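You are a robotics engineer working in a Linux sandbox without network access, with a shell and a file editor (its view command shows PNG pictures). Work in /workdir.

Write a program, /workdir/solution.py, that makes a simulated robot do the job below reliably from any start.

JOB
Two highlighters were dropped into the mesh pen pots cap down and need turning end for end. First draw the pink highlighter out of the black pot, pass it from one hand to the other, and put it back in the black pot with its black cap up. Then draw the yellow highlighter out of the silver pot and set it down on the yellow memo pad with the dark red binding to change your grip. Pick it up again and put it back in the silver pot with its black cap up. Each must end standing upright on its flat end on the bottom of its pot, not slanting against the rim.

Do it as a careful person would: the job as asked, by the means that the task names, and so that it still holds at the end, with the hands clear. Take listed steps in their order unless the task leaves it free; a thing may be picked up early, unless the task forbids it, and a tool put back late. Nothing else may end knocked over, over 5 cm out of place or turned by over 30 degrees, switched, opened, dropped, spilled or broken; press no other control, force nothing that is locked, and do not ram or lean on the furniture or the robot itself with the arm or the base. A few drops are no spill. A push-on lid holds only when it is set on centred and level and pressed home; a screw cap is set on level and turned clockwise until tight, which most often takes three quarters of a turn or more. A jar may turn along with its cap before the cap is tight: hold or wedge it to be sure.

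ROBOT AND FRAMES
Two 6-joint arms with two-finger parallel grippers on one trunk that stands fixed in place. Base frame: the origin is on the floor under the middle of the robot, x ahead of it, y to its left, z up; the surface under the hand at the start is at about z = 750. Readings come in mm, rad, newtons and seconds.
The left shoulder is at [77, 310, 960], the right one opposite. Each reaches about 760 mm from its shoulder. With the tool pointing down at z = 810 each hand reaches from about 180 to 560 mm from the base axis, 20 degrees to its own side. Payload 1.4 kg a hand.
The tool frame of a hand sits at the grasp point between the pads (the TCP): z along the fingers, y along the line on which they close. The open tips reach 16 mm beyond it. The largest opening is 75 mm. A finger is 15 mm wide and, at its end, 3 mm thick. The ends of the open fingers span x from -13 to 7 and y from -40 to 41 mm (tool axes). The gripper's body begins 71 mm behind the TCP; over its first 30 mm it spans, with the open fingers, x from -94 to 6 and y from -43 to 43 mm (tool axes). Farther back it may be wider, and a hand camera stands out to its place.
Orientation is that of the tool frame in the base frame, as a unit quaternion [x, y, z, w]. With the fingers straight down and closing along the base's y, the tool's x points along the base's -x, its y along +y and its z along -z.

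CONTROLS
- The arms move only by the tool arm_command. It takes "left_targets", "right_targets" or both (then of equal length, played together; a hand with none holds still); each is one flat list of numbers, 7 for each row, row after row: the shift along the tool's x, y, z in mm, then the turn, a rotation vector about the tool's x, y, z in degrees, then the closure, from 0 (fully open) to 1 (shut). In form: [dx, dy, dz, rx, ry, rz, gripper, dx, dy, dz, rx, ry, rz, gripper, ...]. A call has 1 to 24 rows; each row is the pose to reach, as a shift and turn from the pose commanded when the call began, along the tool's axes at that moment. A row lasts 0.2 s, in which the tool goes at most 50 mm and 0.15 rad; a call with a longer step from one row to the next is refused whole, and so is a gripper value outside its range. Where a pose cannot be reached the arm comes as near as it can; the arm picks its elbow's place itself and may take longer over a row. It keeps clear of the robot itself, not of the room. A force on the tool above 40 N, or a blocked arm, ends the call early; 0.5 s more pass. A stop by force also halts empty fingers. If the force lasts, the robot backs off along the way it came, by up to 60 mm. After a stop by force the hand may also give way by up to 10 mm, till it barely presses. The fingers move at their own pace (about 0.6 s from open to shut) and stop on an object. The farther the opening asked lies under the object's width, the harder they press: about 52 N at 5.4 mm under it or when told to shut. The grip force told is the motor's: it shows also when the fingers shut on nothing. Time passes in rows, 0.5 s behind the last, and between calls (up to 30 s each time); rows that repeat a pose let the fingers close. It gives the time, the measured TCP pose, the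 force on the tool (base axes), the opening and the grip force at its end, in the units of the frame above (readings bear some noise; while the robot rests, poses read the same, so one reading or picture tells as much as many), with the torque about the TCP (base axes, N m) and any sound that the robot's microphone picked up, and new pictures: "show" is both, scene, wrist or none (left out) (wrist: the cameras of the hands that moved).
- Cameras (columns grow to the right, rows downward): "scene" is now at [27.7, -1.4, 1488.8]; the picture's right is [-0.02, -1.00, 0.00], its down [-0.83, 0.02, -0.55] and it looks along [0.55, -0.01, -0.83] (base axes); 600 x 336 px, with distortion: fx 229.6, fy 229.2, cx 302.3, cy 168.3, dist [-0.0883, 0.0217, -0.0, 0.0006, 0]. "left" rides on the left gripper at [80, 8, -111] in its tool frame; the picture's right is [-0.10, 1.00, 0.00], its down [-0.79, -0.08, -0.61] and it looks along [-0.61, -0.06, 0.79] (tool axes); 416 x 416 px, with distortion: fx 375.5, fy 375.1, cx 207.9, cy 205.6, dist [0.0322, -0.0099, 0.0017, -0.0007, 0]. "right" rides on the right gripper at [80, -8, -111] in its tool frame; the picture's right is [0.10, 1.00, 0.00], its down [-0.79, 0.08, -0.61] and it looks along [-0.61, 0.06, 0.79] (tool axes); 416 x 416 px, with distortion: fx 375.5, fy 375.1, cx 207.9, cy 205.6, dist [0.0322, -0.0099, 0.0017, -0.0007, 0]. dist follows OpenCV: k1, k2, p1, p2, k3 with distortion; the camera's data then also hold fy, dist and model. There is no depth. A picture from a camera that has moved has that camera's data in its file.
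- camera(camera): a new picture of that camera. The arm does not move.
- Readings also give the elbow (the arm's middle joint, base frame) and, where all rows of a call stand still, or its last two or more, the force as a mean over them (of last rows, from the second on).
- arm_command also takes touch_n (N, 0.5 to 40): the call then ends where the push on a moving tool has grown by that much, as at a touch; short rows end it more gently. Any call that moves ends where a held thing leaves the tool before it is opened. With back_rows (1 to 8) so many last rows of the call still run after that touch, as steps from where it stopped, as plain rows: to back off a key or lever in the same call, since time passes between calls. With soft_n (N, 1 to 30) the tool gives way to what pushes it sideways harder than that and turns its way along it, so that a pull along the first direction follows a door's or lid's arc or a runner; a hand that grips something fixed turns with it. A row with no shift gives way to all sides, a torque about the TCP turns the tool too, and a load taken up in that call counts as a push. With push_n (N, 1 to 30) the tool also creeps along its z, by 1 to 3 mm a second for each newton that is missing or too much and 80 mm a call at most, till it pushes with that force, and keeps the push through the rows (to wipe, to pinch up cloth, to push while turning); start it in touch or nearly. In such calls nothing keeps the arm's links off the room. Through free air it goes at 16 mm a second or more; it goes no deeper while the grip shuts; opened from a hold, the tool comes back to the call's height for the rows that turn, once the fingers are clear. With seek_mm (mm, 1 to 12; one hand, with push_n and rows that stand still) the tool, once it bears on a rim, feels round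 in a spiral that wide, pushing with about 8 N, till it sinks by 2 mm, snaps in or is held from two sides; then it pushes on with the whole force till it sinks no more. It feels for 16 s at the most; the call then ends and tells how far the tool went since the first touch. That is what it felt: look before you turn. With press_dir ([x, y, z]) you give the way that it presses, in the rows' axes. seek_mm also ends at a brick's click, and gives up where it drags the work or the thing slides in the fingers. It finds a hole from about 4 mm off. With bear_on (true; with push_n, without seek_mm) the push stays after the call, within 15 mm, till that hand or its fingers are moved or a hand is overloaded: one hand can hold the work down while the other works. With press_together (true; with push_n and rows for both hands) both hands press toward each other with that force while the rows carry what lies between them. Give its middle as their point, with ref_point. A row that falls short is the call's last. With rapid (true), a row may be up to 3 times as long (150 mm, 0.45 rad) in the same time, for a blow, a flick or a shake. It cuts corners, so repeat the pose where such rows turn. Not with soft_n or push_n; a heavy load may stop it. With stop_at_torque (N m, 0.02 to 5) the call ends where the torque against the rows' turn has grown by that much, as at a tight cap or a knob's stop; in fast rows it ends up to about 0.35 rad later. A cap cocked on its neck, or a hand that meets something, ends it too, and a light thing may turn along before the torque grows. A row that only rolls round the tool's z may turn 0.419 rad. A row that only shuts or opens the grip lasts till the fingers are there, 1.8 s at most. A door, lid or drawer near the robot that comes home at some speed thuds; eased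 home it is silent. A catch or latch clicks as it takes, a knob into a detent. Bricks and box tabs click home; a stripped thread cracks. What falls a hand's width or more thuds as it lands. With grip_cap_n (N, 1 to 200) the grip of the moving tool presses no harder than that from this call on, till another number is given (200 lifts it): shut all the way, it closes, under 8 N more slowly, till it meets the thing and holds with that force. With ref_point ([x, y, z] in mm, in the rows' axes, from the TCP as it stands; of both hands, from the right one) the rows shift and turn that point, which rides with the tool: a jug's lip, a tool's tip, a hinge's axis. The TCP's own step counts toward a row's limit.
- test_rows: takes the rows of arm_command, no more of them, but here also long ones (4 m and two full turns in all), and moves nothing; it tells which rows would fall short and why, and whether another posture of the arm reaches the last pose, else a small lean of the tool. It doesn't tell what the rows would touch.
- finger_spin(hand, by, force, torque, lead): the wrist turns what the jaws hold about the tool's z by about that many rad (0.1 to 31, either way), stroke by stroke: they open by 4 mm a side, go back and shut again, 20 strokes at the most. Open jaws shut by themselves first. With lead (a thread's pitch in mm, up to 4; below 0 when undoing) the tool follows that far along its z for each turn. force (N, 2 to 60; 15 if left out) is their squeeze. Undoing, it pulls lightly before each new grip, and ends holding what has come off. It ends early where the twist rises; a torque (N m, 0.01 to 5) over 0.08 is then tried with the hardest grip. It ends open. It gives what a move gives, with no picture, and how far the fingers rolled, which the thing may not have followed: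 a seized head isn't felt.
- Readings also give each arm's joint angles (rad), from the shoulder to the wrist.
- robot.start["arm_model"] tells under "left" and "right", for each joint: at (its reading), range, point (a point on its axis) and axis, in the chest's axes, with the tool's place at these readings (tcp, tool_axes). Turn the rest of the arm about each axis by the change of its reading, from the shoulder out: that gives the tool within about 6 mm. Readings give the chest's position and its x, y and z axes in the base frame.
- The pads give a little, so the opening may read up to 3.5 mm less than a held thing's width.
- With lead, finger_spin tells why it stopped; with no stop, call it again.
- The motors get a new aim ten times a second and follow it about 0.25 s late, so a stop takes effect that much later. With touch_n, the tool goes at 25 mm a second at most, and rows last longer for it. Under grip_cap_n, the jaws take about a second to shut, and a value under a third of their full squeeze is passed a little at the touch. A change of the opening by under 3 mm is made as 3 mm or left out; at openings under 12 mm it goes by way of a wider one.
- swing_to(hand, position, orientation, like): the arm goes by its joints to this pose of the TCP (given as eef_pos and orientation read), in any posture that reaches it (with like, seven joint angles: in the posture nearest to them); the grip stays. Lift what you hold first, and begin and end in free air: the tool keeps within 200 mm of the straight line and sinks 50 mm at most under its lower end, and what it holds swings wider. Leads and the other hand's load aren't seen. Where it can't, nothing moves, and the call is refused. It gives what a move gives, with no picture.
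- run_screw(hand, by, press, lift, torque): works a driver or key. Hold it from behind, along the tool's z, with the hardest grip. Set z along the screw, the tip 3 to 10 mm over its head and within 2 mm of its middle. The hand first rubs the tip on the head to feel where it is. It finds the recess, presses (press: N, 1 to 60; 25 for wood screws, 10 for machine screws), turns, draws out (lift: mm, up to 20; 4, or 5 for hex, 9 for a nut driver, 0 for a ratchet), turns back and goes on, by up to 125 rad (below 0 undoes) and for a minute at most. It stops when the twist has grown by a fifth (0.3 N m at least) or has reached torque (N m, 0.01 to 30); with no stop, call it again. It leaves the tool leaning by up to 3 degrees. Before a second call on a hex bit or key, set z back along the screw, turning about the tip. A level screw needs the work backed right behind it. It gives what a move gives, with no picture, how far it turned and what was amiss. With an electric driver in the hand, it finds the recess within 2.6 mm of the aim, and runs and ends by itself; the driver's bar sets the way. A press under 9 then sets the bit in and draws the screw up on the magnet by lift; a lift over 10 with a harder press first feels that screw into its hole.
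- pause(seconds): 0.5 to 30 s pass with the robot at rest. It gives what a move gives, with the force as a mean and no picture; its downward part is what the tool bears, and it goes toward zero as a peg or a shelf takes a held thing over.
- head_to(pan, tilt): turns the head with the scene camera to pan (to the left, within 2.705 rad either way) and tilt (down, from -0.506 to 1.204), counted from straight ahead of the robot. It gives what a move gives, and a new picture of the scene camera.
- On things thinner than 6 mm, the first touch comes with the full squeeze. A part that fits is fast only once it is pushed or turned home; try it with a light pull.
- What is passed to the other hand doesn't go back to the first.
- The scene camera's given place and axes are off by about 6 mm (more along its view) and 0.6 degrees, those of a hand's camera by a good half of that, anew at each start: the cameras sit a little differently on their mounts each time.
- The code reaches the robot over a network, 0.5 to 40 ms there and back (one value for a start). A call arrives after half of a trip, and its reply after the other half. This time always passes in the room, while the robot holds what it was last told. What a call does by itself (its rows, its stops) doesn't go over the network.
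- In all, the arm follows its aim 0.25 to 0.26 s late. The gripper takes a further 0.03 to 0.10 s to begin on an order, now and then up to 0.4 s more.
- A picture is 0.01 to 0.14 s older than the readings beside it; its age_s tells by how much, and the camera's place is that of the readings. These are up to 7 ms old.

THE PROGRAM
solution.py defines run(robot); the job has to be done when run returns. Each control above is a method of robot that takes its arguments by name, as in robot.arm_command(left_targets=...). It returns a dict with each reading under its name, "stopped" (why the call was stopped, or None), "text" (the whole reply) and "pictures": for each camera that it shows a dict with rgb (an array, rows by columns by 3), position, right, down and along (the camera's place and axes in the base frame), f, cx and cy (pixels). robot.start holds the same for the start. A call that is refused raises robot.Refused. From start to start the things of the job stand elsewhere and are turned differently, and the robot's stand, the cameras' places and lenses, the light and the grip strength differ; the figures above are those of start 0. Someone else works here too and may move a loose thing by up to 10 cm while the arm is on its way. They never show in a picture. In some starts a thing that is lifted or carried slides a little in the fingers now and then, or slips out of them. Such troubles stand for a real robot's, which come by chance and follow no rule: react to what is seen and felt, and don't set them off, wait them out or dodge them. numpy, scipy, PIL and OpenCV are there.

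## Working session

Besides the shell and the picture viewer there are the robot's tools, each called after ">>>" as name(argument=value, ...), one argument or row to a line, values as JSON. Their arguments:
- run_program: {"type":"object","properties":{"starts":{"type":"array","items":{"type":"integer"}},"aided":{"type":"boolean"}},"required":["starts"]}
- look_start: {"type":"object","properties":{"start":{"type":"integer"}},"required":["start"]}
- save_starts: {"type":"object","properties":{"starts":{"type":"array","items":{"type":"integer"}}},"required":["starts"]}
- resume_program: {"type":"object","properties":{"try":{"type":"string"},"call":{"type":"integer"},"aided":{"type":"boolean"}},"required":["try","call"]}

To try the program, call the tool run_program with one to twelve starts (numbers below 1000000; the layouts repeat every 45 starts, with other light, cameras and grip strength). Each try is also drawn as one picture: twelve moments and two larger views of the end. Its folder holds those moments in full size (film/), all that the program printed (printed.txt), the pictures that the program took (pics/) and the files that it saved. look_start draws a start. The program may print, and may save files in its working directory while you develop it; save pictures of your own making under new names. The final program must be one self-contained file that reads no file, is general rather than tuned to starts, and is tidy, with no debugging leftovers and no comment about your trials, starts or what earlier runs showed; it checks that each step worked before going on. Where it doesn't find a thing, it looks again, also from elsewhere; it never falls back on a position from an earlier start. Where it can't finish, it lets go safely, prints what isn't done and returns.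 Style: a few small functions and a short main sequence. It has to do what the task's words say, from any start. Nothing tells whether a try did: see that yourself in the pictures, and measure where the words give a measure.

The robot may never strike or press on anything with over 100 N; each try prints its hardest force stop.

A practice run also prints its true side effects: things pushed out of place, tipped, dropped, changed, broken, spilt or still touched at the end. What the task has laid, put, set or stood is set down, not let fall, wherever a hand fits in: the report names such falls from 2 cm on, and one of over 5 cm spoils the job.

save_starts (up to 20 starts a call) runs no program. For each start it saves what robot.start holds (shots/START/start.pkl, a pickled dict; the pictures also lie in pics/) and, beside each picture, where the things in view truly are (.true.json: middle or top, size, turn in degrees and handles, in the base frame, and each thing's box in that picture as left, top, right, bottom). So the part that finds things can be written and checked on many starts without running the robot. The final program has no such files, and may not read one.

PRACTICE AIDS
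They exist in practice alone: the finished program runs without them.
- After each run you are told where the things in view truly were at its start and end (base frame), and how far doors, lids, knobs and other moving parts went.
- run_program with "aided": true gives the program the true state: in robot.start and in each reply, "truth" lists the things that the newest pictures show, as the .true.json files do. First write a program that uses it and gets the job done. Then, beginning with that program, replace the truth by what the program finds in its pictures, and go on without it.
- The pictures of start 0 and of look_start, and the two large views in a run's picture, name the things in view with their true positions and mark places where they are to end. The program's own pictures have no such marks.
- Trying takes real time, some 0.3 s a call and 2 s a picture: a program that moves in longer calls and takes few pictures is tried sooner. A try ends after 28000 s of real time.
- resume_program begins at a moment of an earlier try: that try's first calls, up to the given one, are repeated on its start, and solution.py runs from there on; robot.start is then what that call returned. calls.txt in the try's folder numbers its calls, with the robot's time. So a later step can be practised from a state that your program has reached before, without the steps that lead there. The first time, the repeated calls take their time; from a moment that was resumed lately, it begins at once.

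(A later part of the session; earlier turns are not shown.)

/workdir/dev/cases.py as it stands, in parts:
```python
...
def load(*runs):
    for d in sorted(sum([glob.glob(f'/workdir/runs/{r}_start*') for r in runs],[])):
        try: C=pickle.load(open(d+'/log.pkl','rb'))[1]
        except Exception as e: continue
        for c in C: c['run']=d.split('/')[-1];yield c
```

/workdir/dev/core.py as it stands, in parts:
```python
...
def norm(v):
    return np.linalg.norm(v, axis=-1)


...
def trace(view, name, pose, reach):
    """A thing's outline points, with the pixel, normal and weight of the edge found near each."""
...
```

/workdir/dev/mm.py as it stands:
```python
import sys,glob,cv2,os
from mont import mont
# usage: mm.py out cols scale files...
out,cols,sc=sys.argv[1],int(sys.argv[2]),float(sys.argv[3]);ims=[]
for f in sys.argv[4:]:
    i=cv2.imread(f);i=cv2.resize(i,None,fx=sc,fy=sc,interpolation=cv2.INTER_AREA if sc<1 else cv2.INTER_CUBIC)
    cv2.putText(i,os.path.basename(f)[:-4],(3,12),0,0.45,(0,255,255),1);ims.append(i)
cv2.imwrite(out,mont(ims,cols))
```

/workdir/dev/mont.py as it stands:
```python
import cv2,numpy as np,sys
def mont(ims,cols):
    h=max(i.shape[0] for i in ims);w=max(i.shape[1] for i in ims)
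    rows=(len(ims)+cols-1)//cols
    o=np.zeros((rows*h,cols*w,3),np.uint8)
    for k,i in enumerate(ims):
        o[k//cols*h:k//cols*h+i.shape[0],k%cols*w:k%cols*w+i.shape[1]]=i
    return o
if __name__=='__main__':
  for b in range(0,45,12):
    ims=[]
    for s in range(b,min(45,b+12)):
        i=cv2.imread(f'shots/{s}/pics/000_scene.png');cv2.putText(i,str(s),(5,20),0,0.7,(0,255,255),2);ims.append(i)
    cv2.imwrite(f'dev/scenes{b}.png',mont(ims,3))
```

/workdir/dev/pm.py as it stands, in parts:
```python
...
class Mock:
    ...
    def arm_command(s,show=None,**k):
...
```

```bash
cd /workdir/runs; grep -v "fit .* pad\|CAL" 019_start18/trace.txt | cut -c1-200 | awk '/STAND/{f=1} f' | head -120
```

```text
[89 124s] STAND right pink
[94 131s]  fit 36 black pot share 0.73 moved [-0.3  2.6  0.2  0.   0.3  0.1] [519.7 162.6 750.2]
[96 133s]  fit 37 pink share 0.65 moved [ 2.7 -0.7 -0.6 -0.4 -0.9 -0. ] mid[519.8 164.6 929.4] ax[ -1.1  -0.4 100. ] tilt 0.7
[96 133s]  fit 39 pink share 0.65 moved [ 2.7 -0.7  2.4 -0.4 -0.9 -0. ] mid[519.9 164.7 929.4] ax[ -1.1  -0.4 100. ] tilt 0.7
[96 133s]  held right alpha 59.1 skew -0.5 end [-10.1   0.3  -1.6] cap
[97 134s]  glide right miss [ 1.2 -2.3  0.8 -0.3  0.2  0.1] tol 5 at [517.9 160.2 985. ]
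[100 138s]  glide right miss [ 1.  -0.4  0.7 -0.   0.1  0.1] tol 2 at [517.9 160.2 881. ]
[102 140s]  fit 41 pink share 0.42 moved [-0.1 -0.7 -0.1 -0.4  0.2 -0. ] mid[520.  163.5 827.3] ax[  0.    0.2 100. ] tilt 0.1
[102 140s]  fit 43 pink share 0.42 moved [-0.1 -0.7  8.9 -0.4  0.3 -0. ] mid[520.1 163.6 827.3] ax[  0.2   0.4 100. ] tilt 0.2
[102 140s]  held right alpha 59.3 skew -0.4 end [-10.2   0.2  -1.3] cap
[103 142s]  glide right miss [ 0.6 -0.4  0.2 -0.  -0.2 -0.2] tol 1.3 at [517.6 160.  873.1]
[104 143s]  grip right 55.0 gap 54.6
[105 145s]  glide right miss [-7.9  0.4 -4.3  0.3 -0.7 -0.4] tol 10 at [476.2 110.8 912.1]
[105 145s] LOCATE pink
[110 152s]  fit 45 black pot share 0.72 moved [-0.4 -1.5 -1.   0.2  0.2  0. ] [519.6 163.5 749. ]
[113 156s]  fit 46 black pot share 0.73 moved [ 1.  -0.3 -0.3  0.6  0.1 -0. ] [521.  164.7 749.7]
[113 156s]  fit 47 pink share 0.69 moved [ 0.1 -0.1 -0.4  0.  -0.   0. ] mid[537.7 149.9 817.9] ax[  0.   -0.5 100. ] tilt 0.3
[113 156s] LOCATE yellow
[118 165s]  fit 49 silver pot share 0.58 moved [ 1.1  2.6  0.6 -0.   0.1 -0.3] [ 496.1 -137.4  750.6]
[121 168s]  fit 50 silver pot share 0.40 moved [ 1.2 -3.   3.2 -3.4 -2.3 -0. ] [ 501.2 -143.   753.2]
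[121 168s]  fit 51 yellow share 0.71 moved [ 0.4  0.1  0.4  0.1 -0.2  6.1] mid[ 492.6 -133.3  811.9] ax[ 41.4 -30.  -85.9] tilt 149.3
[121 168s] PICK yellow
[121 168s]  plan grip the yellow pen 12.8 [1, 34, 6]
[121 168s] CLOSE_ON right alpha 75.0 skew 0.0 end [-8.7  0.   8.4] flat mid[ 492.6 -133.3  812.3] ax[ 41.4 -30.  -85.9] tilt 149.3
[124 175s]  fit 53 yellow share 0.25 moved [-1.7  0.6  2.5  0.   0.  -0. ] mid[ 493.  -133.6  809.7] ax[ 41.4 -30.  -85.9] tilt 149.2
[124 175s]  fit 54 yellow share 0.38 moved [-11.1 -16.3  -3.5  -0.   -0.   -0. ] mid[ 493.4 -113.7  807.1] ax[ 41.4 -30.  -85.9] tilt 149.2
[125 177s]  glide right miss [2.  0.  0.4 0.2 0.2 0.1] tol 3 at [ 459.5 -151.4  876.4]
[126 178s]  fit 55 yellow share 0.21 moved [-1.7  0.1  2.9 -0.   0.  -0. ] mid[ 492.6 -133.6  809.5] ax[ 41.4 -30.  -85.9] tilt 149.2
[126 178s]  fit 56 yellow share 0.35 moved [-12.4 -17.   -6.5  -0.   -0.   -0. ] mid[ 491.2 -111.6  808.7] ax[ 41.4 -30.  -85.9] tilt 149.2
[128 181s]  glide right miss [ 0.2  0.5 -0.4  0.  -0.3  0.4] tol 1.5 at [ 466.9 -126.1  862. ]
[129 181s]  fit 57 yellow share 0.17 moved [-0.5 -1.4  3.3  0.1  0.1  0. ] mid[ 491.6 -133.6  808.3] ax[ 41.7 -30.  -85.8] tilt 149.1
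[129 181s]  fit 58 yellow share 0.30 moved [-11.4 -16.8  -8.9  -0.1  -0.1   0. ] mid[ 489.6 -111.6  810.1] ax[ 41.5 -30.  -85.9] tilt 149.2
[131 184s]  glide right miss [-0.1 -0.6 -0.   0.1 -0.1 -0.1] tol 1.3 at [ 465.7 -126.1  860.8]
[132 185s]  grip right 0.0 gap 13.6
[133 187s]  glide right miss [-0.9 -0.5 -0.7  0.3  0.1  0. ] tol 10 at [ 446.8 -110.8  974.4]
[133 187s] LAY right yellow
[136 193s]  glide right miss [-0.5 -1.9 -0.4 -0.   0.2 -0.2] tol 2 at [309.7 -38.9 783.9]
[137 195s]  glide right miss [ 0.5  0.6  1.7 -0.   0.1 -0. ] tol 2 at [309.7 -38.9 775.9]
[138 196s]  grip right 21 gap 20.5
[139 197s]  grip right 40.0 gap 39.5
[140 198s]  glide right miss [-0.8 -0.5 -2.9 -0.1 -0.2  0.2] tol 10 at [307.7 -18.7 849.9]
[140 198s] LOCATE pad
[143 202s] LOCATE yellow
[149 209s]  fit 60 yellow share 0.91 moved [-1.2 -0.   0.1 -0.1  0.7 -1.3] mid[319.6 -96.  765.1] ax[ 13.8 -99.    1.2] tilt 89.3
[149 209s] PICK yellow
[149 209s]  plan grip the yellow pen 3.2 [1, 31, 18]
[149 209s] CLOSE_ON right alpha 60.0 skew 0.0 end [-10.3   0.    4.5] cap mid[319.6 -96.  765.5] ax[ 13.9 -99.    0. ] tilt 90.0
[152 214s]  fit 62 yellow share 0.42 moved [ 0.1  0.5 -1.7  0.   0.  -0. ] mid[320.2 -97.2 765.3] ax[ 13.9 -99.    0. ] tilt 90.0
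[152 214s]  fit 63 yellow share 0.52 moved [-13.1  -0.6  -3.2   0.1  -0.    0. ] mid[320.5 -93.9 752.2] ax[ 14. -99.   0.] tilt 90.0
[153 216s]  glide right miss [ 0.7  0.1  0.3 -0.2  0.   0.3] tol 3 at [ 330.3 -169.1  800.4]
[154 217s]  fit 64 yellow share 0.36 moved [-0.2  1.  -2.1  0.   0.  -0. ] mid[319.  -95.2 765.2] ax[ 13.9 -99.    0.1] tilt 90.0
[154 217s]  fit 65 yellow share 0.52 moved [-11.1  -0.6  -2.1   0.1  -0.    0. ] mid[319.4 -93.  754.1] ax[ 14.1 -99.    0.1] tilt 90.0
[155 218s]  glide right miss [-0.8 -1.   0.1 -0.   0.   0.2] tol 1.5 at [ 327.  -152.3  774.3]
[156 219s]  fit 66 yellow share 0.37 moved [-0.3  0.6 -0.6  0.   0.1 -0. ] mid[319.3 -94.6 765. ] ax[ 13.9 -99.    0.2] tilt 89.9
[156 219s]  fit 67 yellow share 0.55 moved [-9.  -0.7 -0.8  0.1 -0.   0. ] mid[320.1 -93.7 756. ] ax[ 14.1 -99.    0.2] tilt 89.9
[157 220s]  glide right miss [ 0.7  0.6 -0.5 -0.1 -0.1 -0.3] tol 1.3 at [ 327.4 -151.6  774.2]
[158 222s]  grip right 0.0 gap 14.0
[159 224s]  glide right miss [ 1.   1.9 -1.2 -0.3 -0.  -0.2] tol 10 at [ 326.6 -152.3  888.4]
[159 224s] STAND right yellow
[164 232s]  fit 68 silver pot share 0.30 moved [-6.4 10.7 12.  -3.3 -1.  -1.4] [ 493.6 -124.3  762. ]
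[164 232s] LOCATE silver pot
[169 238s]  fit 69 silver pot share 0.32 moved [-1.2  4.1  1.6 -0.3 -0.  -0. ] [ 498.8 -130.9  751.6]
[175 246s]  fit 70 silver pot share 0.46 moved [-0.   3.2  3.6  0.3  0.1 -0.1] [ 500.  -131.8  753.6]
[175 246s] PRINT Setback: the silver pot was not in sight
[175 246s] RECOVER
[175 246s] STAND right yellow
[182 256s]  fit 71 silver pot share 0.54 moved [ 0.6  2.1  0.6  1.  -0.3 -0. ] [ 495.6 -132.9  750.6]
[184 258s]  fit 72 yellow share 0.56 moved [ 0.7 -0.6 -0.2 -0.4  0.1  0. ] mid[ 498.8 -133.4  927.6] ax[  1.6   0.9 100. ] tilt 1.1
[184 258s]  fit 74 yellow share 0.56 moved [ 0.7 -0.6 -0.2 -0.4  0.1  0. ] mid[ 498.8 -133.4  927.6] ax[  1.6   0.9 100. ] tilt 1.1
[184 258s]  held right alpha 60.1 skew -0.4 end [-10.5   0.2   5.4] cap
[185 259s]  glide right miss [-1.4  1.  -2.1 -0.3 -0.6  0.3] tol 5 at [ 486.2 -131.3  988. ]
[189 265s]  glide right miss [ 0.1 -0.1  0.1  0.2 -0.1  0.3] tol 2 at [ 486.2 -131.3  884. ]
[191 266s]  fit 76 yellow share 0.35 moved [-0.9  0.1 -0.  -0.1  0.4  0. ] mid[ 495.5 -132.3  826.3] ax[  0.8  -0.3 100. ] tilt 0.5
[191 266s]  fit 78 yellow share 0.35 moved [-0.9  0.1 -0.  -0.1  0.4  0. ] mid[ 495.5 -132.3  826.3] ax[  0.8  -0.3 100. ] tilt 0.5
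[191 266s]  held right alpha 60.5 skew -0.1 end [-10.5   0.4   5.4] cap
[192 268s]  glide right miss [ 0.7 -0.1  0.2  0.1 -0.1  0.1] tol 1.3 at [ 486.2 -131.5  876. ]
[193 270s]  grip right 55.0 gap 55.0
[194 271s]  glide right miss [ 1.1 -1.8  0.7  0.3  0.3  0.2] tol 10 at [ 422.1 -120.3  913.8]
[194 271s] LOCATE yellow
[199 277s]  fit 80 silver pot share 0.60 moved [ 2.8  0.5 -0.2  0.1 -0.1 -0.3] [ 497.8 -134.5  749.8]
[202 282s]  fit 81 silver pot share 0.63 moved [-2.1 -0.7 -0.   0.1  0.   0.1] [ 497.9 -135.7  750. ]
[202 282s]  fit 82 yellow share 0.57 moved [ 0.  -0.  -0.5 -0.  -0.  -3.2] mid[ 498.2 -135.3  817.8] ax[ -0.1  -0.5 100. ] tilt 0.3
[202 282s] LOCATE pink
[207 289s]  fit 84 black pot share 0.74 moved [-2.8 -1.2  0.   0.2 -0.1  0.3] [522.2 163.8 750. ]
[210 294s]  fit 85 black pot share 0.69 moved [-2.6 -0.   0.2  0.  -0.2  0. ] [522.4 165.  750.2]
[210 294s]  fit 86 pink share 0.68 moved [ 1.4 -0.9 -0.5 -0.3  0.7  0. ] mid[539.3 151.9 817.8] ax[ -0.4  -0.3 100. ] tilt 0.3
[210 294s] PRINT Both highlighters stand cap up in their pots.
[212 297s] cpu 30.028608817
```

```bash
cd /workdir/runs; ls 019_start18/film; sed -n 98,112p 019_start18/calls.txt | cut -c1-200; cd ../dev; python mm.py /tmp/a.png 3 0.5 ../runs/019_start19/ov/05{3,5,7}.jpg ../runs/019_start18/ov/04{1,2,7}.jpg
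```

```text
00_0s.png
01_16s.png
02_44s.png
03_64s.png
04_81s.png
05_104s.png
06_124s.png
07_156s.png
08_185s.png
09_216s.png
10_256s.png
11_297s.png
98 136.2 s arm_command
99 137.3 s arm_command
100 138.5 s arm_command
101 139.2 s arm_command
102 140.0 s arm_command
103 142.2 s arm_command
104 143.3 s arm_command
105 145.0 s arm_command
106 145.1 s test_rows
107 148.6 s arm_command
108 148.7 s test_rows
109 151.3 s arm_command
110 152.0 s arm_command
111 152.6 s test_rows
112 155.6 s arm_command
```

View /tmp/a.png

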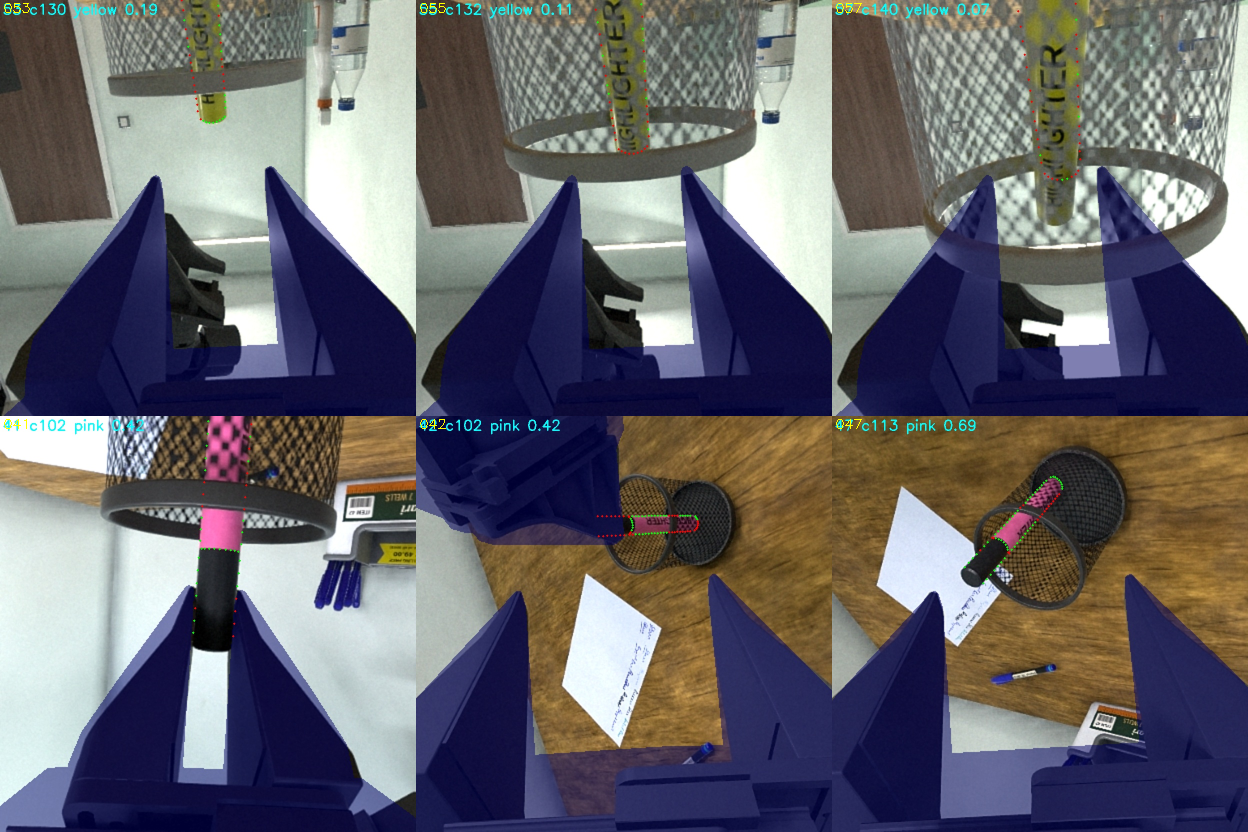

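```bash
cd /workdir; cp solution.py dev/solution_wrap.py; cat > solution.py <<'E'
import pickle
def run(robot):
    LOG,_=pickle.load(open('/workdir/runs/019_start18/log.pkl','rb'))
    def show(r):
        for t in r.get('truth') or []:
            s=str(t)
            if 'highlighter' in s and 'cap' not in s[:40]: print(s[:200])
    for i in range(103,110):
        n,k,_=LOG[i]
        k=dict(k)
        if n=='arm_command': k['show']='both'
        r=getattr(robot,n)(**k)
        print(i+1,n,r.get('t'),r.get('right_finger_gap'),r.get('right_force'))
        if n=='arm_command': show(r)
E
```

```text
(no output)
```

>>> resume_program(
  try="019_start18",
  call=103,
  aided=true,
)

```text
start 18: the program ran to its end; ended at 152 s after 7 calls; force stops 0; side effects: none; picture: runs/020_start18/film.png
truly, at the start (base frame, mm): highlighter middle [513.0, 169.0, 816.0], turned -154.0 degrees; pen pot top [509.0, 177.0, 754.0], turned -153.0 degrees; highlighter middle [486.0, -119.0, 815.0], turned 66.0 degrees; memo pad middle [314.0, -87.0, 754.0], turned -66.0 degrees; artificial flower bunch middle [307.0, 511.0, 852.0], turned 4.0 degrees; marker cap middle [442.0, 515.0, 862.0], turned 83.0 degrees; flower pot middle [323.0, 528.0, 781.0], turned 4.0 degrees; marker cap middle [456.0, 515.0, 862.0], turned 90.0 degrees; marker cap middle [453.0, 557.0, 861.0], turned 180.0 degrees; black-capped marker middle [443.0, 496.0, 814.0], turned 83.0 degrees; blue-capped marker middle [456.0, 496.0, 814.0], turned 90.0 degrees; red-capped marker middle [454.0, 538.0, 814.0], turned 180.0 degrees; ballpoint cap middle [541.0, 459.0, 865.0], turned 90.0 degrees; pen pot middle [493.0, -124.0, 799.0], turned -125.0 degrees; ballpoint cap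 middle [541.0, 495.0, 862.0], turned 89.0 degrees; pen stand middle [500.0, 509.0, 791.0], turned 0.0 degrees
truly, at the end (base frame, mm): highlighter middle [527.0, 164.0, 815.0], turned 79.0 degrees; highlighter middle [486.0, -119.0, 815.0], turned 66.0 degrees; memo pad middle [314.0, -87.0, 754.0], turned -66.0 degrees; pen pot spare top [493.0, -124.0, 754.0], turned -125.0 degrees; highlighter cap middle [527.0, 164.0, 864.0], turned 79.0 degrees; pen pot middle [509.0, 177.0, 799.0], turned -153.0 degrees; ballpoint cap middle [541.0, 459.0, 865.0], turned 90.0 degrees; ballpoint cap middle [561.0, 459.0, 865.0], turned 22.0 degrees; pen stand middle [500.0, 509.0, 791.0], turned 0.0 degrees; artificial flower bunch middle [307.0, 511.0, 852.0], turned 4.0 degrees; pen pot middle [493.0, -124.0, 799.0], turned -125.0 degrees; blue-capped fineliner pen middle [657.0, 428.0, 755.0], turned 114.0 degrees; scribbled sheet middle [738.0, 271.0, 750.0], its own corners [[705.0, 147.0, 750.0], [865.0, 282.0, 750.0], [770.0, 395.0, 751.0], [610.0, 260.0, 750.0]], 100% lying open; highlighter cap middle [507.0, -134.0, 773.0], turned 66.0 degrees; fineliner cap middle [704.0, 450.0, 756.0], turned 114.0 degrees; ruled sheet middle [635.0, -280.0, 750.0], its own corners [[569.0, -170.0, 750.0], [554.0, -380.0, 750.0], [701.0, -390.0, 750.0], [716.0, -180.0, 750.0]], 100% lying open
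104 arm_command 143.3 54.6 [-0.1, 0.8, 2.1]
{'name': 'highlighter', 'centre': [525.0, 165.0, 815.0], 'size': [15.0, 15.0, 122.0], 'yaw': 79.0, 'tilt': 2, 'foot_top_z': [754.0, 876.0]}
105 arm_command 145.1 54.6 [4.3, 3.6, -1.6]
{'name': 'highlighter', 'centre': [526.0, 163.0, 815.0], 'size': [15.0, 15.0, 122.0], 'yaw': 79.0, 'tilt': 1, 'foot_top_z': [754.0, 876.0]}
106 test_rows None None None
107 arm_command 148.7 54.6 [4.3, -0.9, 2.0]
{'name': 'highlighter', 'centre': [527.0, 164.0, 815.0], 'size': [15.0, 15.0, 122.0], 'yaw': 79.0, 'tilt': 0, 'foot_top_z': [754.0, 876.0]}
{'name': 'highlighter', 'centre': [486.0, -119.0, 815.0], 'size': [15.0, 15.0, 122.0], 'yaw': 66.0, 'tilt': 149, 'foot_top_z': [758.0, 872.0]}
108 test_rows None None None
109 arm_command 151.3 54.6 [3.7, -0.2, 1.8]
{'name': 'highlighter', 'centre': [527.0, 164.0, 815.0], 'size': [15.0, 15.0, 122.0], 'yaw': 79.0, 'tilt': 0, 'foot_top_z': [754.0, 876.0]}
{'name': 'highlighter', 'centre': [486.0, -119.0, 815.0], 'size': [15.0, 15.0, 122.0], 'yaw': 66.0, 'tilt': 149, 'foot_top_z': [758.0, 872.0]}
110 arm_command 152.0 54.6 [2.9, -0.5, 2.3]
{'name': 'highlighter', 'centre': [527.0, 164.0, 815.0], 'size': [15.0, 15.0, 122.0], 'yaw': 79.0, 'tilt': 0, 'foot_top_z': [754.0, 876.0]}
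{'name': 'highlighter', 'centre': [486.0, -119.0, 815.0], 'size': [15.0, 15.0, 122.0], 'yaw': 66.0, 'tilt': 149, 'foot_top_z': [758.0, 872.0]}
```

```bash
cd /workdir; ls runs/020_start18/pics; cat > solution.py <<'E'
import pickle
def run(robot):
    LOG,_=pickle.load(open('/workdir/runs/019_start18/log.pkl','rb'))
    def show(r):
        for t in r.get('truth') or []:
            if t['name']=='highlighter' and t['centre'][1]>0: print(t['centre'],t['tilt'],t['foot_top_z'],r['right_finger_gap'],r['right_force'],r['right_eef_pos'])
    n,k,_=LOG[103]
    print(k, LOG[102][2]['right_force'], LOG[100][2]['right_force'],LOG[102][2]['right_finger_gap'])
    for o in (17,21,26,35,55):
        r=robot.arm_command(right_targets=[0,0,0,0,0,0,1-o/75]*2,show='wrist');show(r)
E
```

```text
127_right.json
127_right.png
127_scene.json
127_scene.png
128_right.json
128_right.png
128_scene.json
128_scene.png
130_right.json
130_right.png
130_scene.json
130_scene.png
132_left.json
132_left.png
132_scene.json
132_scene.png
133_left.json
133_left.png
133_scene.json
133_scene.png
```

>>> resume_program(
  try="019_start18",
  call=103,
  aided=true,
)

```text
start 18: the program ran to its end; ended at 148 s after 5 calls; force stops 0; side effects: none; picture: runs/021_start18/film.png
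truly, at the start (base frame, mm): highlighter middle [513.0, 169.0, 816.0], turned -154.0 degrees; pen pot top [509.0, 177.0, 754.0], turned -153.0 degrees; highlighter middle [486.0, -119.0, 815.0], turned 66.0 degrees; memo pad middle [314.0, -87.0, 754.0], turned -66.0 degrees; artificial flower bunch middle [307.0, 511.0, 852.0], turned 4.0 degrees; marker cap middle [442.0, 515.0, 862.0], turned 83.0 degrees; flower pot middle [323.0, 528.0, 781.0], turned 4.0 degrees; marker cap middle [456.0, 515.0, 862.0], turned 90.0 degrees; marker cap middle [453.0, 557.0, 861.0], turned 180.0 degrees; black-capped marker middle [443.0, 496.0, 814.0], turned 83.0 degrees; blue-capped marker middle [456.0, 496.0, 814.0], turned 90.0 degrees; red-capped marker middle [454.0, 538.0, 814.0], turned 180.0 degrees; ballpoint cap middle [541.0, 459.0, 865.0], turned 90.0 degrees; pen pot middle [493.0, -124.0, 799.0], turned -125.0 degrees; ballpoint cap middle [541.0, 495.0, 862.0], turned 89.0 degrees; pen stand middle [500.0, 509.0, 791.0], turned 0.0 degrees
truly, at the end (base frame, mm): highlighter middle [511.0, 179.0, 815.0], turned 90.0 degrees; pen pot top [509.0, 177.0, 754.0], turned -153.0 degrees; memo pad middle [314.0, -87.0, 754.0], turned -66.0 degrees; highlighter cap middle [511.0, 179.0, 864.0], turned 90.0 degrees; pen pot middle [509.0, 177.0, 799.0], turned -153.0 degrees; ballpoint cap middle [541.0, 459.0, 865.0], turned 90.0 degrees; ballpoint cap middle [561.0, 459.0, 865.0], turned 22.0 degrees; scribbled sheet middle [738.0, 271.0, 750.0], its own corners [[705.0, 147.0, 750.0], [865.0, 282.0, 750.0], [770.0, 395.0, 751.0], [610.0, 260.0, 750.0]], 100% lying open; marker cap middle [442.0, 515.0, 862.0], turned 83.0 degrees; marker cap middle [456.0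, 515.0, 862.0], turned 90.0 degrees; ballpoint cap middle [541.0, 495.0, 862.0], turned 89.0 degrees; black-capped marker middle [443.0, 496.0, 814.0], turned 83.0 degrees; blue-capped marker middle [456.0, 496.0, 814.0], turned 90.0 degrees; artificial flower bunch middle [307.0, 511.0, 852.0], turned 4.0 degrees; ballpoint cap middle [564.0, 495.0, 862.0], turned 8.0 degrees; pen pot middle [493.0, -124.0, 799.0], turned -125.0 degrees
{'right_targets': [0.0, 0.0, -7.105427357601002e-15, -4.8018659570605e-16, 2.9094686747628743e-16, 3.507572731420505e-16, 0.2666666666666667, 0.0, 0.0, -7.105427357601002e-15, -4.8018659570605e-16, 2.9094686747628743e-16, 3.507572731420505e-16, 0.2666666666666667], 'show': 'none'} [-0.3, 1.0, 1.3] [-0.2, 0.9, 1.9] 13.9
[511.0, 179.0, 815.0] 0 [754.0, 876.0] 16.9 [-0.5, 0.4, 2.2] [499.0, 176.7, 887.1]
[511.0, 179.0, 815.0] 0 [754.0, 876.0] 20.9 [0.0, 0.0, 1.9] [499.3, 176.9, 887.3]
[511.0, 179.0, 815.0] 0 [754.0, 876.0] 25.9 [0.1, 0.3, 1.5] [499.8, 176.7, 887.7]
[511.0, 179.0, 815.0] 0 [754.0, 876.0] 34.9 [-1.1, -0.5, 1.9] [499.6, 176.9, 887.6]
[511.0, 179.0, 815.0] 0 [754.0, 876.0] 55.0 [0.6, 0.1, 1.4] [499.2, 176.7, 887.0]
```

```bash
cd /workdir; cp dev/solution_wrap.py solution.py; cd dev; cat > t16.py <<'E'
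import re,glob,sys,numpy as np
np.set_printoptions(precision=1,suppress=True,linewidth=200)
def nums(s): return np.array([float(x) for x in re.findall(r'-?\d+\.?\d*',s)])
for d in sorted(sum([glob.glob(f'../runs/{r}_start*') for r in sys.argv[1:]],[])):
    cur=None;mode=None
    for l in open(d+'/trace.txt'):
        if ' PICK ' in l: mode='pick'
        if 'HAND_OVER' in l: mode=None
        if 'CLOSE_ON' in l and mode:
            v=nums(l.split('mid')[1]);m0=v[:3];ax=v[3:6]/100;cur=[];k=0;hd=l.split('CLOSE_ON')[1].split('skew')[0]+l.split('tilt')[1].strip()
        elif cur is not None and ' fit ' in l:
            if k%2==0:
                dv=nums(l.split('mid')[1])[:3]-m0;a=dv@ax
                cur.append(f"{nums(l.split('share')[1])[0]:.2f} {a:+5.1f} {np.linalg.norm(dv-a*ax):4.1f} |")
            k+=1
        elif cur is not None and (' grip ' in l or 'PRINT' in l): print(f'{d[8:]:14s}{hd:28s}',*cur);cur=None
E
python t16.py 016 017 018 019 | sort -k5,5n
```

```text
016_start10    left alpha 75.0 90.0        0.32  +1.7  0.4 | 0.26  -0.2  0.8 | 0.31  -0.7  1.0 |
016_start12    left alpha 75.0 90.0        0.38  +0.9  1.0 | 0.39  -0.6  0.4 | 0.42  -0.9  1.0 |
016_start13    left alpha 75.0 90.0        0.43  -0.1  0.7 | 0.46  -2.1  3.0 | 0.51  -1.2  3.0 |
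016_start14    right alpha -60.0 90.0      0.52  +2.3  3.3 | 0.58  +2.3  3.6 | 0.48  +2.0  3.0 |
016_start15    left alpha 75.0 90.0        0.32  +0.0  0.4 | 0.33  -1.8  0.7 | 0.33  -2.1  1.1 |
016_start2     left alpha 75.0 90.0        0.37  +1.3  0.3 | 0.39  -1.1  0.9 | 0.33  -1.5  1.5 |
016_start3     left alpha 75.0 90.0        0.34  +0.8  1.9 | 0.37  -0.3  2.8 | 0.36  +0.3  2.5 |
016_start8     left alpha 60.0 90.0       
016_start8     left alpha 75.0 90.0       
016_start8     right alpha -60.0 90.0      0.68  +0.3  0.5 | 0.61  +0.4  0.8 | 0.50  +0.6  1.5 |
017_start1017  left alpha 75.0 90.0        0.34  -0.4  1.6 | 0.36  -2.5  0.8 | 0.38  -2.4  0.9 |
017_start2018  right alpha 75.0 90.0       0.38  -2.3  0.8 | 0.42  -3.0  1.0 | 0.32  -3.2  1.8 |
017_start2018  right alpha 75.0 90.0       0.39  +0.1  0.4 | 0.39  -2.1  1.0 | 0.37  -1.7  0.9 |
017_start2018  right alpha 75.0 90.0       0.39  +1.4  0.8 | 0.39  -0.6  0.4 | 0.28  -0.1  0.6 |
017_start2018  right alpha 75.0 90.0       0.39  +1.6  1.3 | 0.31  -0.9  0.7 | 0.37  -0.5  0.4 |
017_start2018  right alpha 75.0 90.0       0.39  -0.2  0.8 | 0.42  -2.0  0.6 | 0.31  -0.9  0.3 |
017_start3019  right alpha 60.0 90.0       0.36  -5.5  0.6 | 0.42  -5.5  1.4 | 0.45  -8.1  0.2 |
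017_start3019  right alpha 90.0 90.0       0.36  +2.0  1.7 | 0.38  +2.3  1.9 | 0.41  +1.8  2.2 |
017_start3019  right alpha 90.0 90.0       0.37  +1.2  1.1 | 0.38  +0.5  0.8 | 0.43  +0.1  1.5 |
017_start53    left alpha 75.0 90.0        0.36  +0.7  0.3 | 0.38  -1.9  0.8 | 0.42  -1.0  1.2 |
017_start84    right alpha -60.0 90.0      0.57  +1.1  5.4 | 0.54  +0.7  3.8 | 0.44  +1.2  4.9 |
017_start84    right alpha -60.0 90.0      0.64  +1.9  2.8 | 0.46  +1.2  1.8 | 0.44  +1.0  1.4 |
017_start84    right alpha -60.0 90.0      0.67  +1.8  3.5 | 0.61  +1.0  2.2 | 0.39  +1.3  2.4 |
017_start84    right alpha -60.0 90.0      0.77  +0.9  5.1 | 0.61  +0.8  3.6 | 0.50  +0.7  3.6 |
017_start84    right alpha -60.0 90.0      0.78  +0.6  4.6 | 0.67  +1.1  2.6 | 0.50  +1.0  2.6 |
017_start84    right alpha -60.0 90.0      0.78  +0.9  2.8 | 0.61  +1.5  2.5 | 0.49  +1.5  2.8 |
017_start84    right alpha -60.0 90.0      0.80  +1.1  3.8 | 0.75  +1.1  3.1 | 0.55  +1.2  3.0 |
017_start84    right alpha -60.0 90.0      0.80  +1.2  6.3 | 0.71  +1.2  4.4 | 0.56  +1.1  3.8 |
017_start84    right alpha -60.0 90.0      0.80  +1.2  6.8 | 0.65  +1.4  5.3 | 0.48  +1.3  4.6 |
017_start84    right alpha -60.0 90.0      0.80  +1.3  5.1 | 0.65  +1.0  3.0 | 0.49  +1.1  2.9 |
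017_start84    right alpha -60.0 90.0      0.80  +1.7  6.8 | 0.75  +1.5  5.1 | 0.55  +1.6  4.1 |
017_start84    right alpha -60.0 90.0      0.81  +1.9  4.3 | 0.55  +1.3  2.0 | 0.46  +1.3  1.7 |
017_start84    right alpha -60.0 90.0      0.81  +2.0  4.5 | 0.71  +1.6  3.2 | 0.51  +1.7  2.3 |
017_start84    right alpha -60.0 90.0      0.83  +1.9  3.0 | 0.61  +1.0  1.7 | 0.55  +1.4  1.9 |
017_start84    right alpha -60.0 90.0      0.85  +0.9  4.5 | 0.66  +1.0  3.4 | 0.53  +1.2  3.4 |
018_start2018  left alpha 60.0 90.0        0.36  +0.5  1.2 | 0.40  -1.4  0.4 | 0.45  -1.6  0.6 |
018_start23    left alpha 60.0 90.0        0.39  -0.5  1.2 | 0.38  -1.9  1.5 | 0.42  -1.7  1.2 |
018_start4020  left alpha 75.0 90.0        0.39  -0.2  0.7 | 0.36  -2.5  0.7 | 0.38  -1.7  0.4 |
018_start48    left alpha 60.0 90.0        0.38  -0.2  1.3 | 0.42  -0.2  2.0 | 0.46  +0.5  0.5 |
018_start79    left alpha 60.0 90.0        0.47  -2.1  0.6 | 0.46  +0.5  0.8 | 0.51  +1.3  1.4 |
018_start84    left alpha 90.0 90.0        0.37  -1.3  2.0 | 0.53  -1.1  2.0 | 0.54  -0.9  1.8 |
018_start86    left alpha 75.0 90.0        0.39  -0.0  0.1 | 0.42  -1.5  0.6 | 0.46  -2.7  1.2 |
018_start98    left alpha 75.0 90.0        0.37  -0.5  0.7 | 0.34  -2.1  0.5 | 0.34  -2.5  0.7 |
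019_start17    left alpha 60.0 90.0        0.37  -1.7  0.7 | 0.45  -2.0  0.4 | 0.48  -2.0  0.1 |
019_start17    left alpha 60.0 90.0        0.39  +0.2  1.2 | 0.47  +0.0  1.7 | 0.50  +1.0  1.0 |
019_start17    left alpha 60.0 90.0        0.39  -1.4  0.2 | 0.46  -0.6  0.7 | 0.50  -0.4  0.5 |
019_start18    right alpha 60.0 90.0       0.42  +1.3  0.5 | 0.36  -0.9  0.6 | 0.37  -1.4  0.5 |
019_start19    left alpha 75.0 90.0        0.40  +0.1  0.3 | 0.39  -0.4  0.9 | 0.33  +0.9  0.2 |
019_start20    left alpha 60.0 90.0        0.34  +0.0  1.1 | 0.36  -1.2  0.9 | 0.42  -1.4  0.9 |
019_start21    left alpha 75.0 90.0        0.34  +0.6  0.5 | 0.36  -1.7  0.6 | 0.39  -2.3  0.9 |
019_start22    left alpha 60.0 90.0        0.37  +0.0  0.9 | 0.41  -1.4  1.7 | 0.47  -1.8  1.5 |
019_start24    left alpha 60.0 90.0        0.39  +0.7  0.3 | 0.34  -1.0  1.2 | 0.38  -1.7  1.4 |
019_start25    left alpha 75.0 90.0        0.29  +1.2  1.5 | 0.33  -1.5  0.8 | 0.38  +0.9  1.4 |
017_start53    right alpha 75.0 147.3      0.29  +2.6  2.2 | 0.28  +1.3  1.8 | 0.20  +1.9  2.7 |
017_start4020  left alpha 75.0 147.7       0.28  +1.3  1.7 |
017_start4020  left alpha 75.0 147.8       0.27  +2.3  0.4 |
017_start4020  left alpha 75.0 147.8       0.29  +3.1  0.5 |
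017_start4020  left alpha 75.0 147.8       0.30  +2.3  0.9 |
017_start4020  left alpha 75.0 147.9       0.29  +1.7  2.0 |
017_start4020  left alpha 75.0 147.9       0.30  +2.6  0.6 |
018_start98    right alpha 0.0 147.9       0.56  +0.6  2.6 | 0.58  +0.7  2.5 | 0.55  -0.0  3.4 |
017_start4020  left alpha 75.0 148.1       0.29  +2.6  0.6 |
017_start4020  left alpha 75.0 148.1       0.29  +2.7  0.6 |
017_start4020  left alpha 75.0 148.1       0.30  +1.5  1.0 |
017_start4020  left alpha 75.0 148.2       0.29  +2.0  0.8 |
017_start4020  left alpha 75.0 148.2       0.29  +2.0  1.0 |
017_start4020  left alpha 75.0 148.2       0.29  +2.4  0.9 |
017_start4020  left alpha 75.0 148.2       0.30  +2.0  0.4 |
017_start4020  left alpha 75.0 148.2       0.30  +2.4  0.8 |
016_start15    left alpha 75.0 148.3       0.46  +0.4  0.7 | 0.28  +0.4  2.3 | 0.23  +0.6  2.2 |
017_start4020  left alpha 75.0 148.3       0.29  +3.4  0.7 |
017_start4020  left alpha 75.0 148.3       0.30  +1.3  1.5 |
017_start4020  left alpha 75.0 148.3       0.30  +2.4  0.4 |
017_start4020  left alpha 75.0 148.3       0.30  +2.4  1.2 |
017_start4020  left alpha 75.0 148.3       0.31  +2.7  1.2 |
018_start4020  left alpha 90.0 148.3       0.33  +2.3  1.2 | 0.25  +2.2  1.5 | 0.14  +1.7  1.6 |
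017_start4020  left alpha 75.0 148.4       0.29  +2.5  0.3 |
017_start4020  left alpha 75.0 148.5       0.28  +3.2  0.4 |
017_start4020  left alpha 75.0 148.5       0.29  +2.7  1.0 |
017_start4020  left alpha 75.0 148.5       0.29  +3.0  0.6 |
017_start4020  left alpha 75.0 148.5       0.29  +3.5  0.6 |
019_start20    right alpha -60.0 148.5     0.83  +1.9  2.4 | 0.60  +0.5  0.7 | 0.36  +0.8  0.5 |
017_start3019  right alpha -60.0 148.6     0.88  +1.2  1.7 | 0.67  -0.5  1.9 | 0.36  -1.0  3.2 |
017_start53    left alpha 75.0 148.6       0.26  +2.2  0.3 |
017_start4020  left alpha 75.0 148.7       0.28  +2.0  0.7 |
017_start4020  left alpha 75.0 148.7       0.30  +3.0  0.9 |
016_start15    left alpha 75.0 148.8       0.43  +0.3  0.4 | 0.33  +0.8  2.2 |
016_start2     right alpha -45.0 148.8     0.59  -0.3  2.5 | 0.38  +0.2  1.5 | 0.31  -0.2  3.1 |
017_start53    left alpha 60.0 148.8       0.29  +2.3  1.0 | 0.36  +2.7  1.2 |
018_start79    left alpha 90.0 148.8       0.41  +1.7  1.1 | 0.29  +1.1  2.2 | 0.20  +1.3  1.7 |
018_start98    left alpha 90.0 148.8       0.20  +2.9  1.2 | 0.16  +3.1  1.3 | 0.07  +3.1  1.7 |
017_start53    left alpha 60.0 148.9       0.28  +1.5  2.0 | 0.24  +3.2  0.6 |
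018_start48    left alpha 105.0 148.9      0.22  +2.4  1.9 | 0.18  +2.3  3.0 | 0.05  +0.8  3.0 |
019_start17    left alpha 90.0 148.9       0.37  +3.0  1.4 | 0.22  +2.7  1.4 | 0.13  +2.7  1.4 |
017_start4020  left alpha 75.0 149.0       0.28  +3.5  0.7 |
017_start53    left alpha 60.0 149.0       0.24  +4.3  0.5 | 0.27  +3.4  1.6 | 0.29  +3.8  1.8 |
018_start84    left alpha 90.0 149.0       0.37  +1.6  1.7 | 0.27  +1.5  2.5 | 0.13  +1.5  2.8 |
018_start86    left alpha 90.0 149.0       0.37  +1.3  0.6 | 0.28  +1.2  0.5 | 0.15  +1.1  0.8 |
016_start8     left alpha 90.0 149.1       0.22  +1.5  1.5 |
016_start14    left alpha 60.0 149.2       0.46  +0.3  2.0 | 0.49  +0.6  1.2 | 0.49  +1.8  0.6 |
016_start8     left alpha 90.0 149.2       0.24  +3.9  1.7 | 0.19  +3.0  1.1 | 0.10  +3.6  1.7 |
017_start4020  left alpha 75.0 149.2       0.31  +2.8  0.7 |
016_start10    left alpha 105.0 149.3      0.18  +1.4  2.7 | 0.16  +1.6  3.0 | 0.08  +6.0  7.3 |
017_start4020  left alpha 75.0 149.3       0.28  +3.3  1.1 |
018_start23    right alpha -45.0 149.3     0.57  -1.1  4.0 | 0.40  -0.9  3.5 | 0.37  -1.0  3.7 |
019_start18    right alpha 75.0 149.3      0.25  +2.5  0.9 | 0.21  +2.5  1.3 | 0.17  +3.1  2.7 |
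016_start3     left alpha 90.0 149.4       0.22  +2.4  1.1 | 0.23  +2.9  2.4 | 0.11  +3.5  2.3 |
019_start18    left alpha 75.0 149.4       0.49  +0.1  0.3 | 0.49  +1.1  0.4 | 0.39  +1.9  0.9 |
019_start19    left alpha 105.0 149.4      0.19  +2.0  1.7 | 0.11  +9.2  9.5 | 0.07 +15.5 21.1 |
019_start20    left alpha 75.0 149.4       0.50  +1.3  2.0 | 0.45  +1.3  0.2 | 0.39  +2.4  1.2 |
019_start24    left alpha 90.0 149.4       0.40  +3.4  3.4 | 0.26  +3.5  2.3 | 0.22  +3.2  2.3 |
017_start4020  left alpha 75.0 149.5       0.26  +2.1  2.3 |
017_start79    left alpha 40.0 149.5       0.37  +1.8  2.7 | 0.38  +2.1  1.9 | 0.28  +1.8  1.2 |
018_start79    left alpha 0.0 149.5        0.48  +0.3  1.5 | 0.44  +0.1  0.9 | 0.46  +0.1  1.3 |
016_start13    left alpha 90.0 149.6       0.38  +3.0  3.8 | 0.28  +3.1  4.3 | 0.15  +3.0  3.7 |
016_start8     right alpha 75.0 149.6      0.36  +1.2  4.2 | 0.30  -0.1  1.5 | 0.20  +1.7  2.3 |
017_start1017  left alpha 0.0 149.6        0.50  -0.2  1.1 | 0.51  +1.0  1.4 | 0.40  +1.2  2.3 |
017_start2018  left alpha 60.0 149.6       0.44  +0.6  0.4 | 0.38  +2.0  0.8 | 0.26  +1.9  0.7 |
018_start2018  left alpha 105.0 149.6      0.18  +4.2  4.3 | 0.13  +4.1  4.3 | 0.06  +5.2  5.7 |
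019_start21    left alpha 90.0 149.6       0.37  +3.4  2.8 | 0.30  +3.0  2.4 | 0.17  +3.2  2.2 |
019_start22    left alpha 90.0 149.6       0.32  +3.0  1.5 | 0.24  +3.2  1.7 | 0.15  +2.7  1.2 |
016_start10    left alpha 75.0 149.7       0.47  -1.3  4.2 | 0.47  -0.1  3.7 | 0.29  +0.6  3.6 |
018_start4020  left alpha 90.0 149.7       0.39  +3.6  2.6 | 0.40  +2.7  4.5 | 0.34  +2.9  3.9 |
019_start24    left alpha 0.0 149.7        0.52  -0.1  0.8 | 0.55  +0.4  0.9 | 0.37  +0.8  1.3 |
016_start13    left alpha 75.0 149.8       0.51  +1.5  4.0 | 0.49  +2.7  3.6 | 0.38  +2.7  4.4 |
016_start12    left alpha 75.0 149.9       0.51  +0.5  1.5 | 0.48  +1.2  1.9 | 0.39  +2.2  2.6 |
016_start15    left alpha 90.0 149.9       0.37  +3.2  1.7 | 0.37  +3.4  3.7 | 0.25  +3.0  3.6 |
017_start4020  left alpha 75.0 149.9       0.29  +2.4  1.3 | 0.29  +4.3  1.3 | 0.22  +3.9  1.7 |
018_start23    left alpha 0.0 149.9        0.39  +0.7  1.6 | 0.40  +0.6  1.6 | 0.37  +1.1  2.2 |
019_start17    left alpha 0.0 149.9        0.51  +0.2  0.4 | 0.45  +0.9  1.3 | 0.34  +1.3  1.9 |
019_start19    left alpha 60.0 149.9       0.51  +0.6  0.1 | 0.54  +1.3  0.5 | 0.43  +1.0  0.4 |
018_start2018  left alpha 75.0 150.0       0.47  -0.2  0.6 | 0.50  +1.1  0.7 | 0.41  +1.9  0.7 |
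018_start48    left alpha 90.0 150.0       0.38  +0.6  0.3 | 0.39  +1.6  1.9 | 0.29  +2.0  1.2 |
016_start12    left alpha 90.0 150.1       0.31  +4.0  2.1 | 0.27  +3.1  1.4 | 0.19  +2.8  1.5 |
016_start14    left alpha 20.0 150.1       0.50  +2.2  2.9 | 0.54  +2.7  3.4 | 0.38  +2.2  2.2 |
017_start1017  left alpha 90.0 150.1       0.32  +2.3  1.8 | 0.22  +3.1  1.6 | 0.15  +2.5  1.8 |
017_start3019  left alpha -20.0 150.1      0.76  +0.1  0.7 | 0.54  +0.2  1.3 | 0.20  +0.5  1.9 |
019_start25    left alpha -20.0 150.1      0.70  +0.2  3.5 | 0.56  +0.1  1.8 | 0.24  +0.3  2.0 |
019_start25    left alpha 90.0 150.1       0.29  +2.8  1.7 | 0.27  +4.3  3.2 | 0.19  +3.9  3.3 |
016_start2     left alpha 75.0 150.2       0.50  +1.0  1.3 | 0.48  +1.8  3.1 | 0.37  +2.6  3.8 |
018_start84    left alpha 60.0 150.2       0.50  +0.6  0.4 | 0.54  +0.4  0.0 | 0.54  +1.0  0.6 |
019_start22    left alpha 60.0 150.2       0.51  +0.3  0.5 | 0.54  +0.2  0.8 | 0.55  +1.0  1.3 |
017_start84    left alpha 60.0 150.3       0.42  +0.2  1.4 | 0.36  -0.1  1.8 | 0.31  +1.6  0.9 |
016_start3     left alpha 75.0 150.4       0.45  +1.4  1.2 | 0.43  +1.9  0.5 | 0.36  +3.0  0.7 |
019_start21    left alpha 40.0 150.5       0.61  -0.8  1.0 | 0.61  -0.7  0.8 | 0.64  +0.6  1.3 |
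017_start86    left alpha 60.0 150.7       0.42  +1.9  1.8 | 0.44  +1.2  2.8 | 0.32  +1.6  2.8 |
018_start86    left alpha -20.0 150.7      0.71  +0.2  1.5 | 0.38  +0.2  1.1 | 0.19  +0.2  1.5 |
```

```bash
cd /workdir/dev; python mm.py /tmp/a.png 3 0.5 ../runs/019_start18/ov/0{49,50,68,69,70,71}.jpg
```

```text
(no output)
```

View /tmp/a.png

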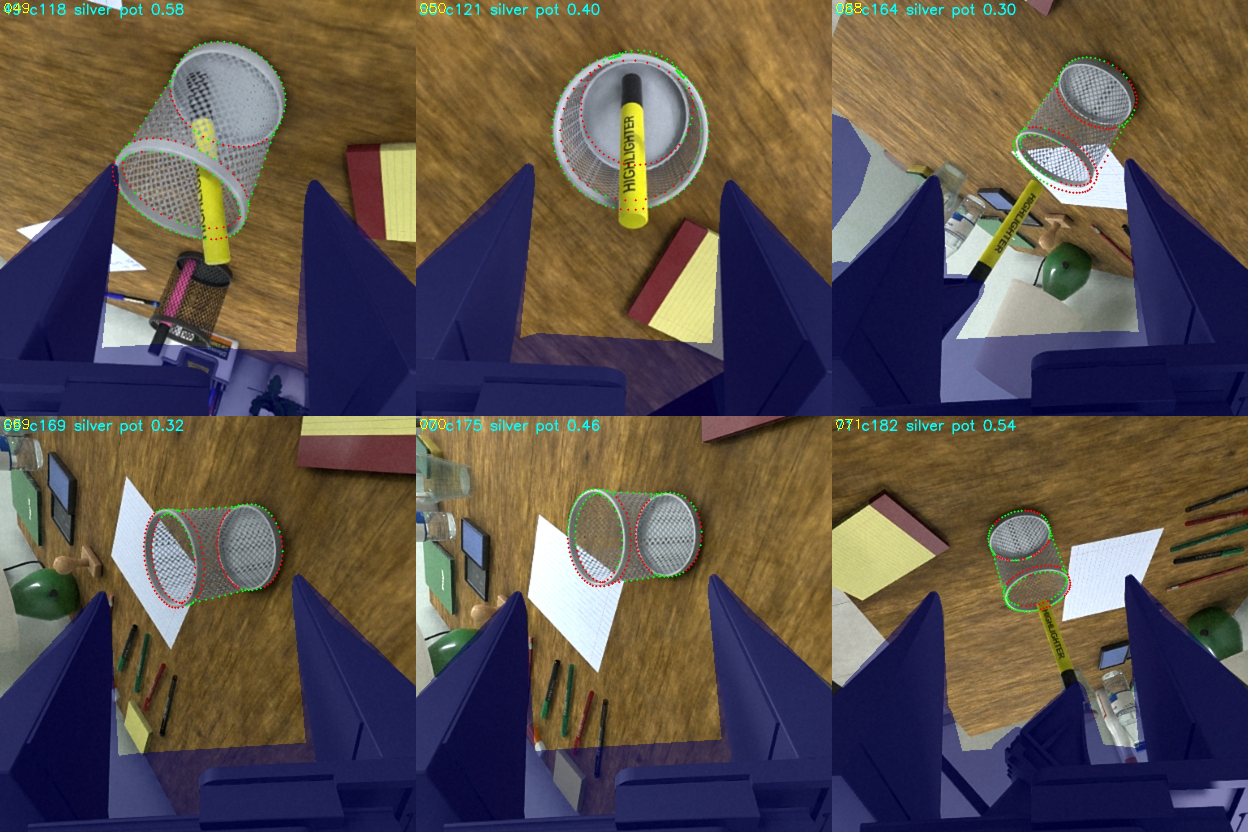

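```bash
cd /workdir/dev; cat cases.py; cat ed.py; cat pmall.sh
```

```text
import pickle,glob,numpy as np
from core import *
np.set_printoptions(precision=2,suppress=True,linewidth=200)
def unpack(p):
    lens,pose,gain,hid=p;v=View(lens,pose,lens['rgb']*gain);v.hidden=np.unpackbits(hid)[:v.hidden.size].reshape(v.hidden.shape);return v
def load(*runs):
    for d in sorted(sum([glob.glob(f'/workdir/runs/{r}_start*') for r in runs],[])):
        try: C=pickle.load(open(d+'/log.pkl','rb'))[1]
        except Exception as e: continue
        for c in C: c['run']=d.split('/')[-1];yield c
def sub(f,a,b):
    s=open('/workdir/dev/src/'+f).read();assert s.count(a)==1,(f,a,s.count(a));open('/workdir/dev/src/'+f,'w').write(s.replace(a,b))
(OMP_NUM_THREADS=1 python3 pm.py $(seq 0 22) > /tmp/a.txt &  OMP_NUM_THREADS=1 python3 pm.py $(seq 23 44) > /tmp/b.txt; wait); cat /tmp/a.txt /tmp/b.txt | sed 's/ | / /g; s/ t=.*//;s/grip //g;s/room/r/g;s/reach //g' | cut -c1-200
```

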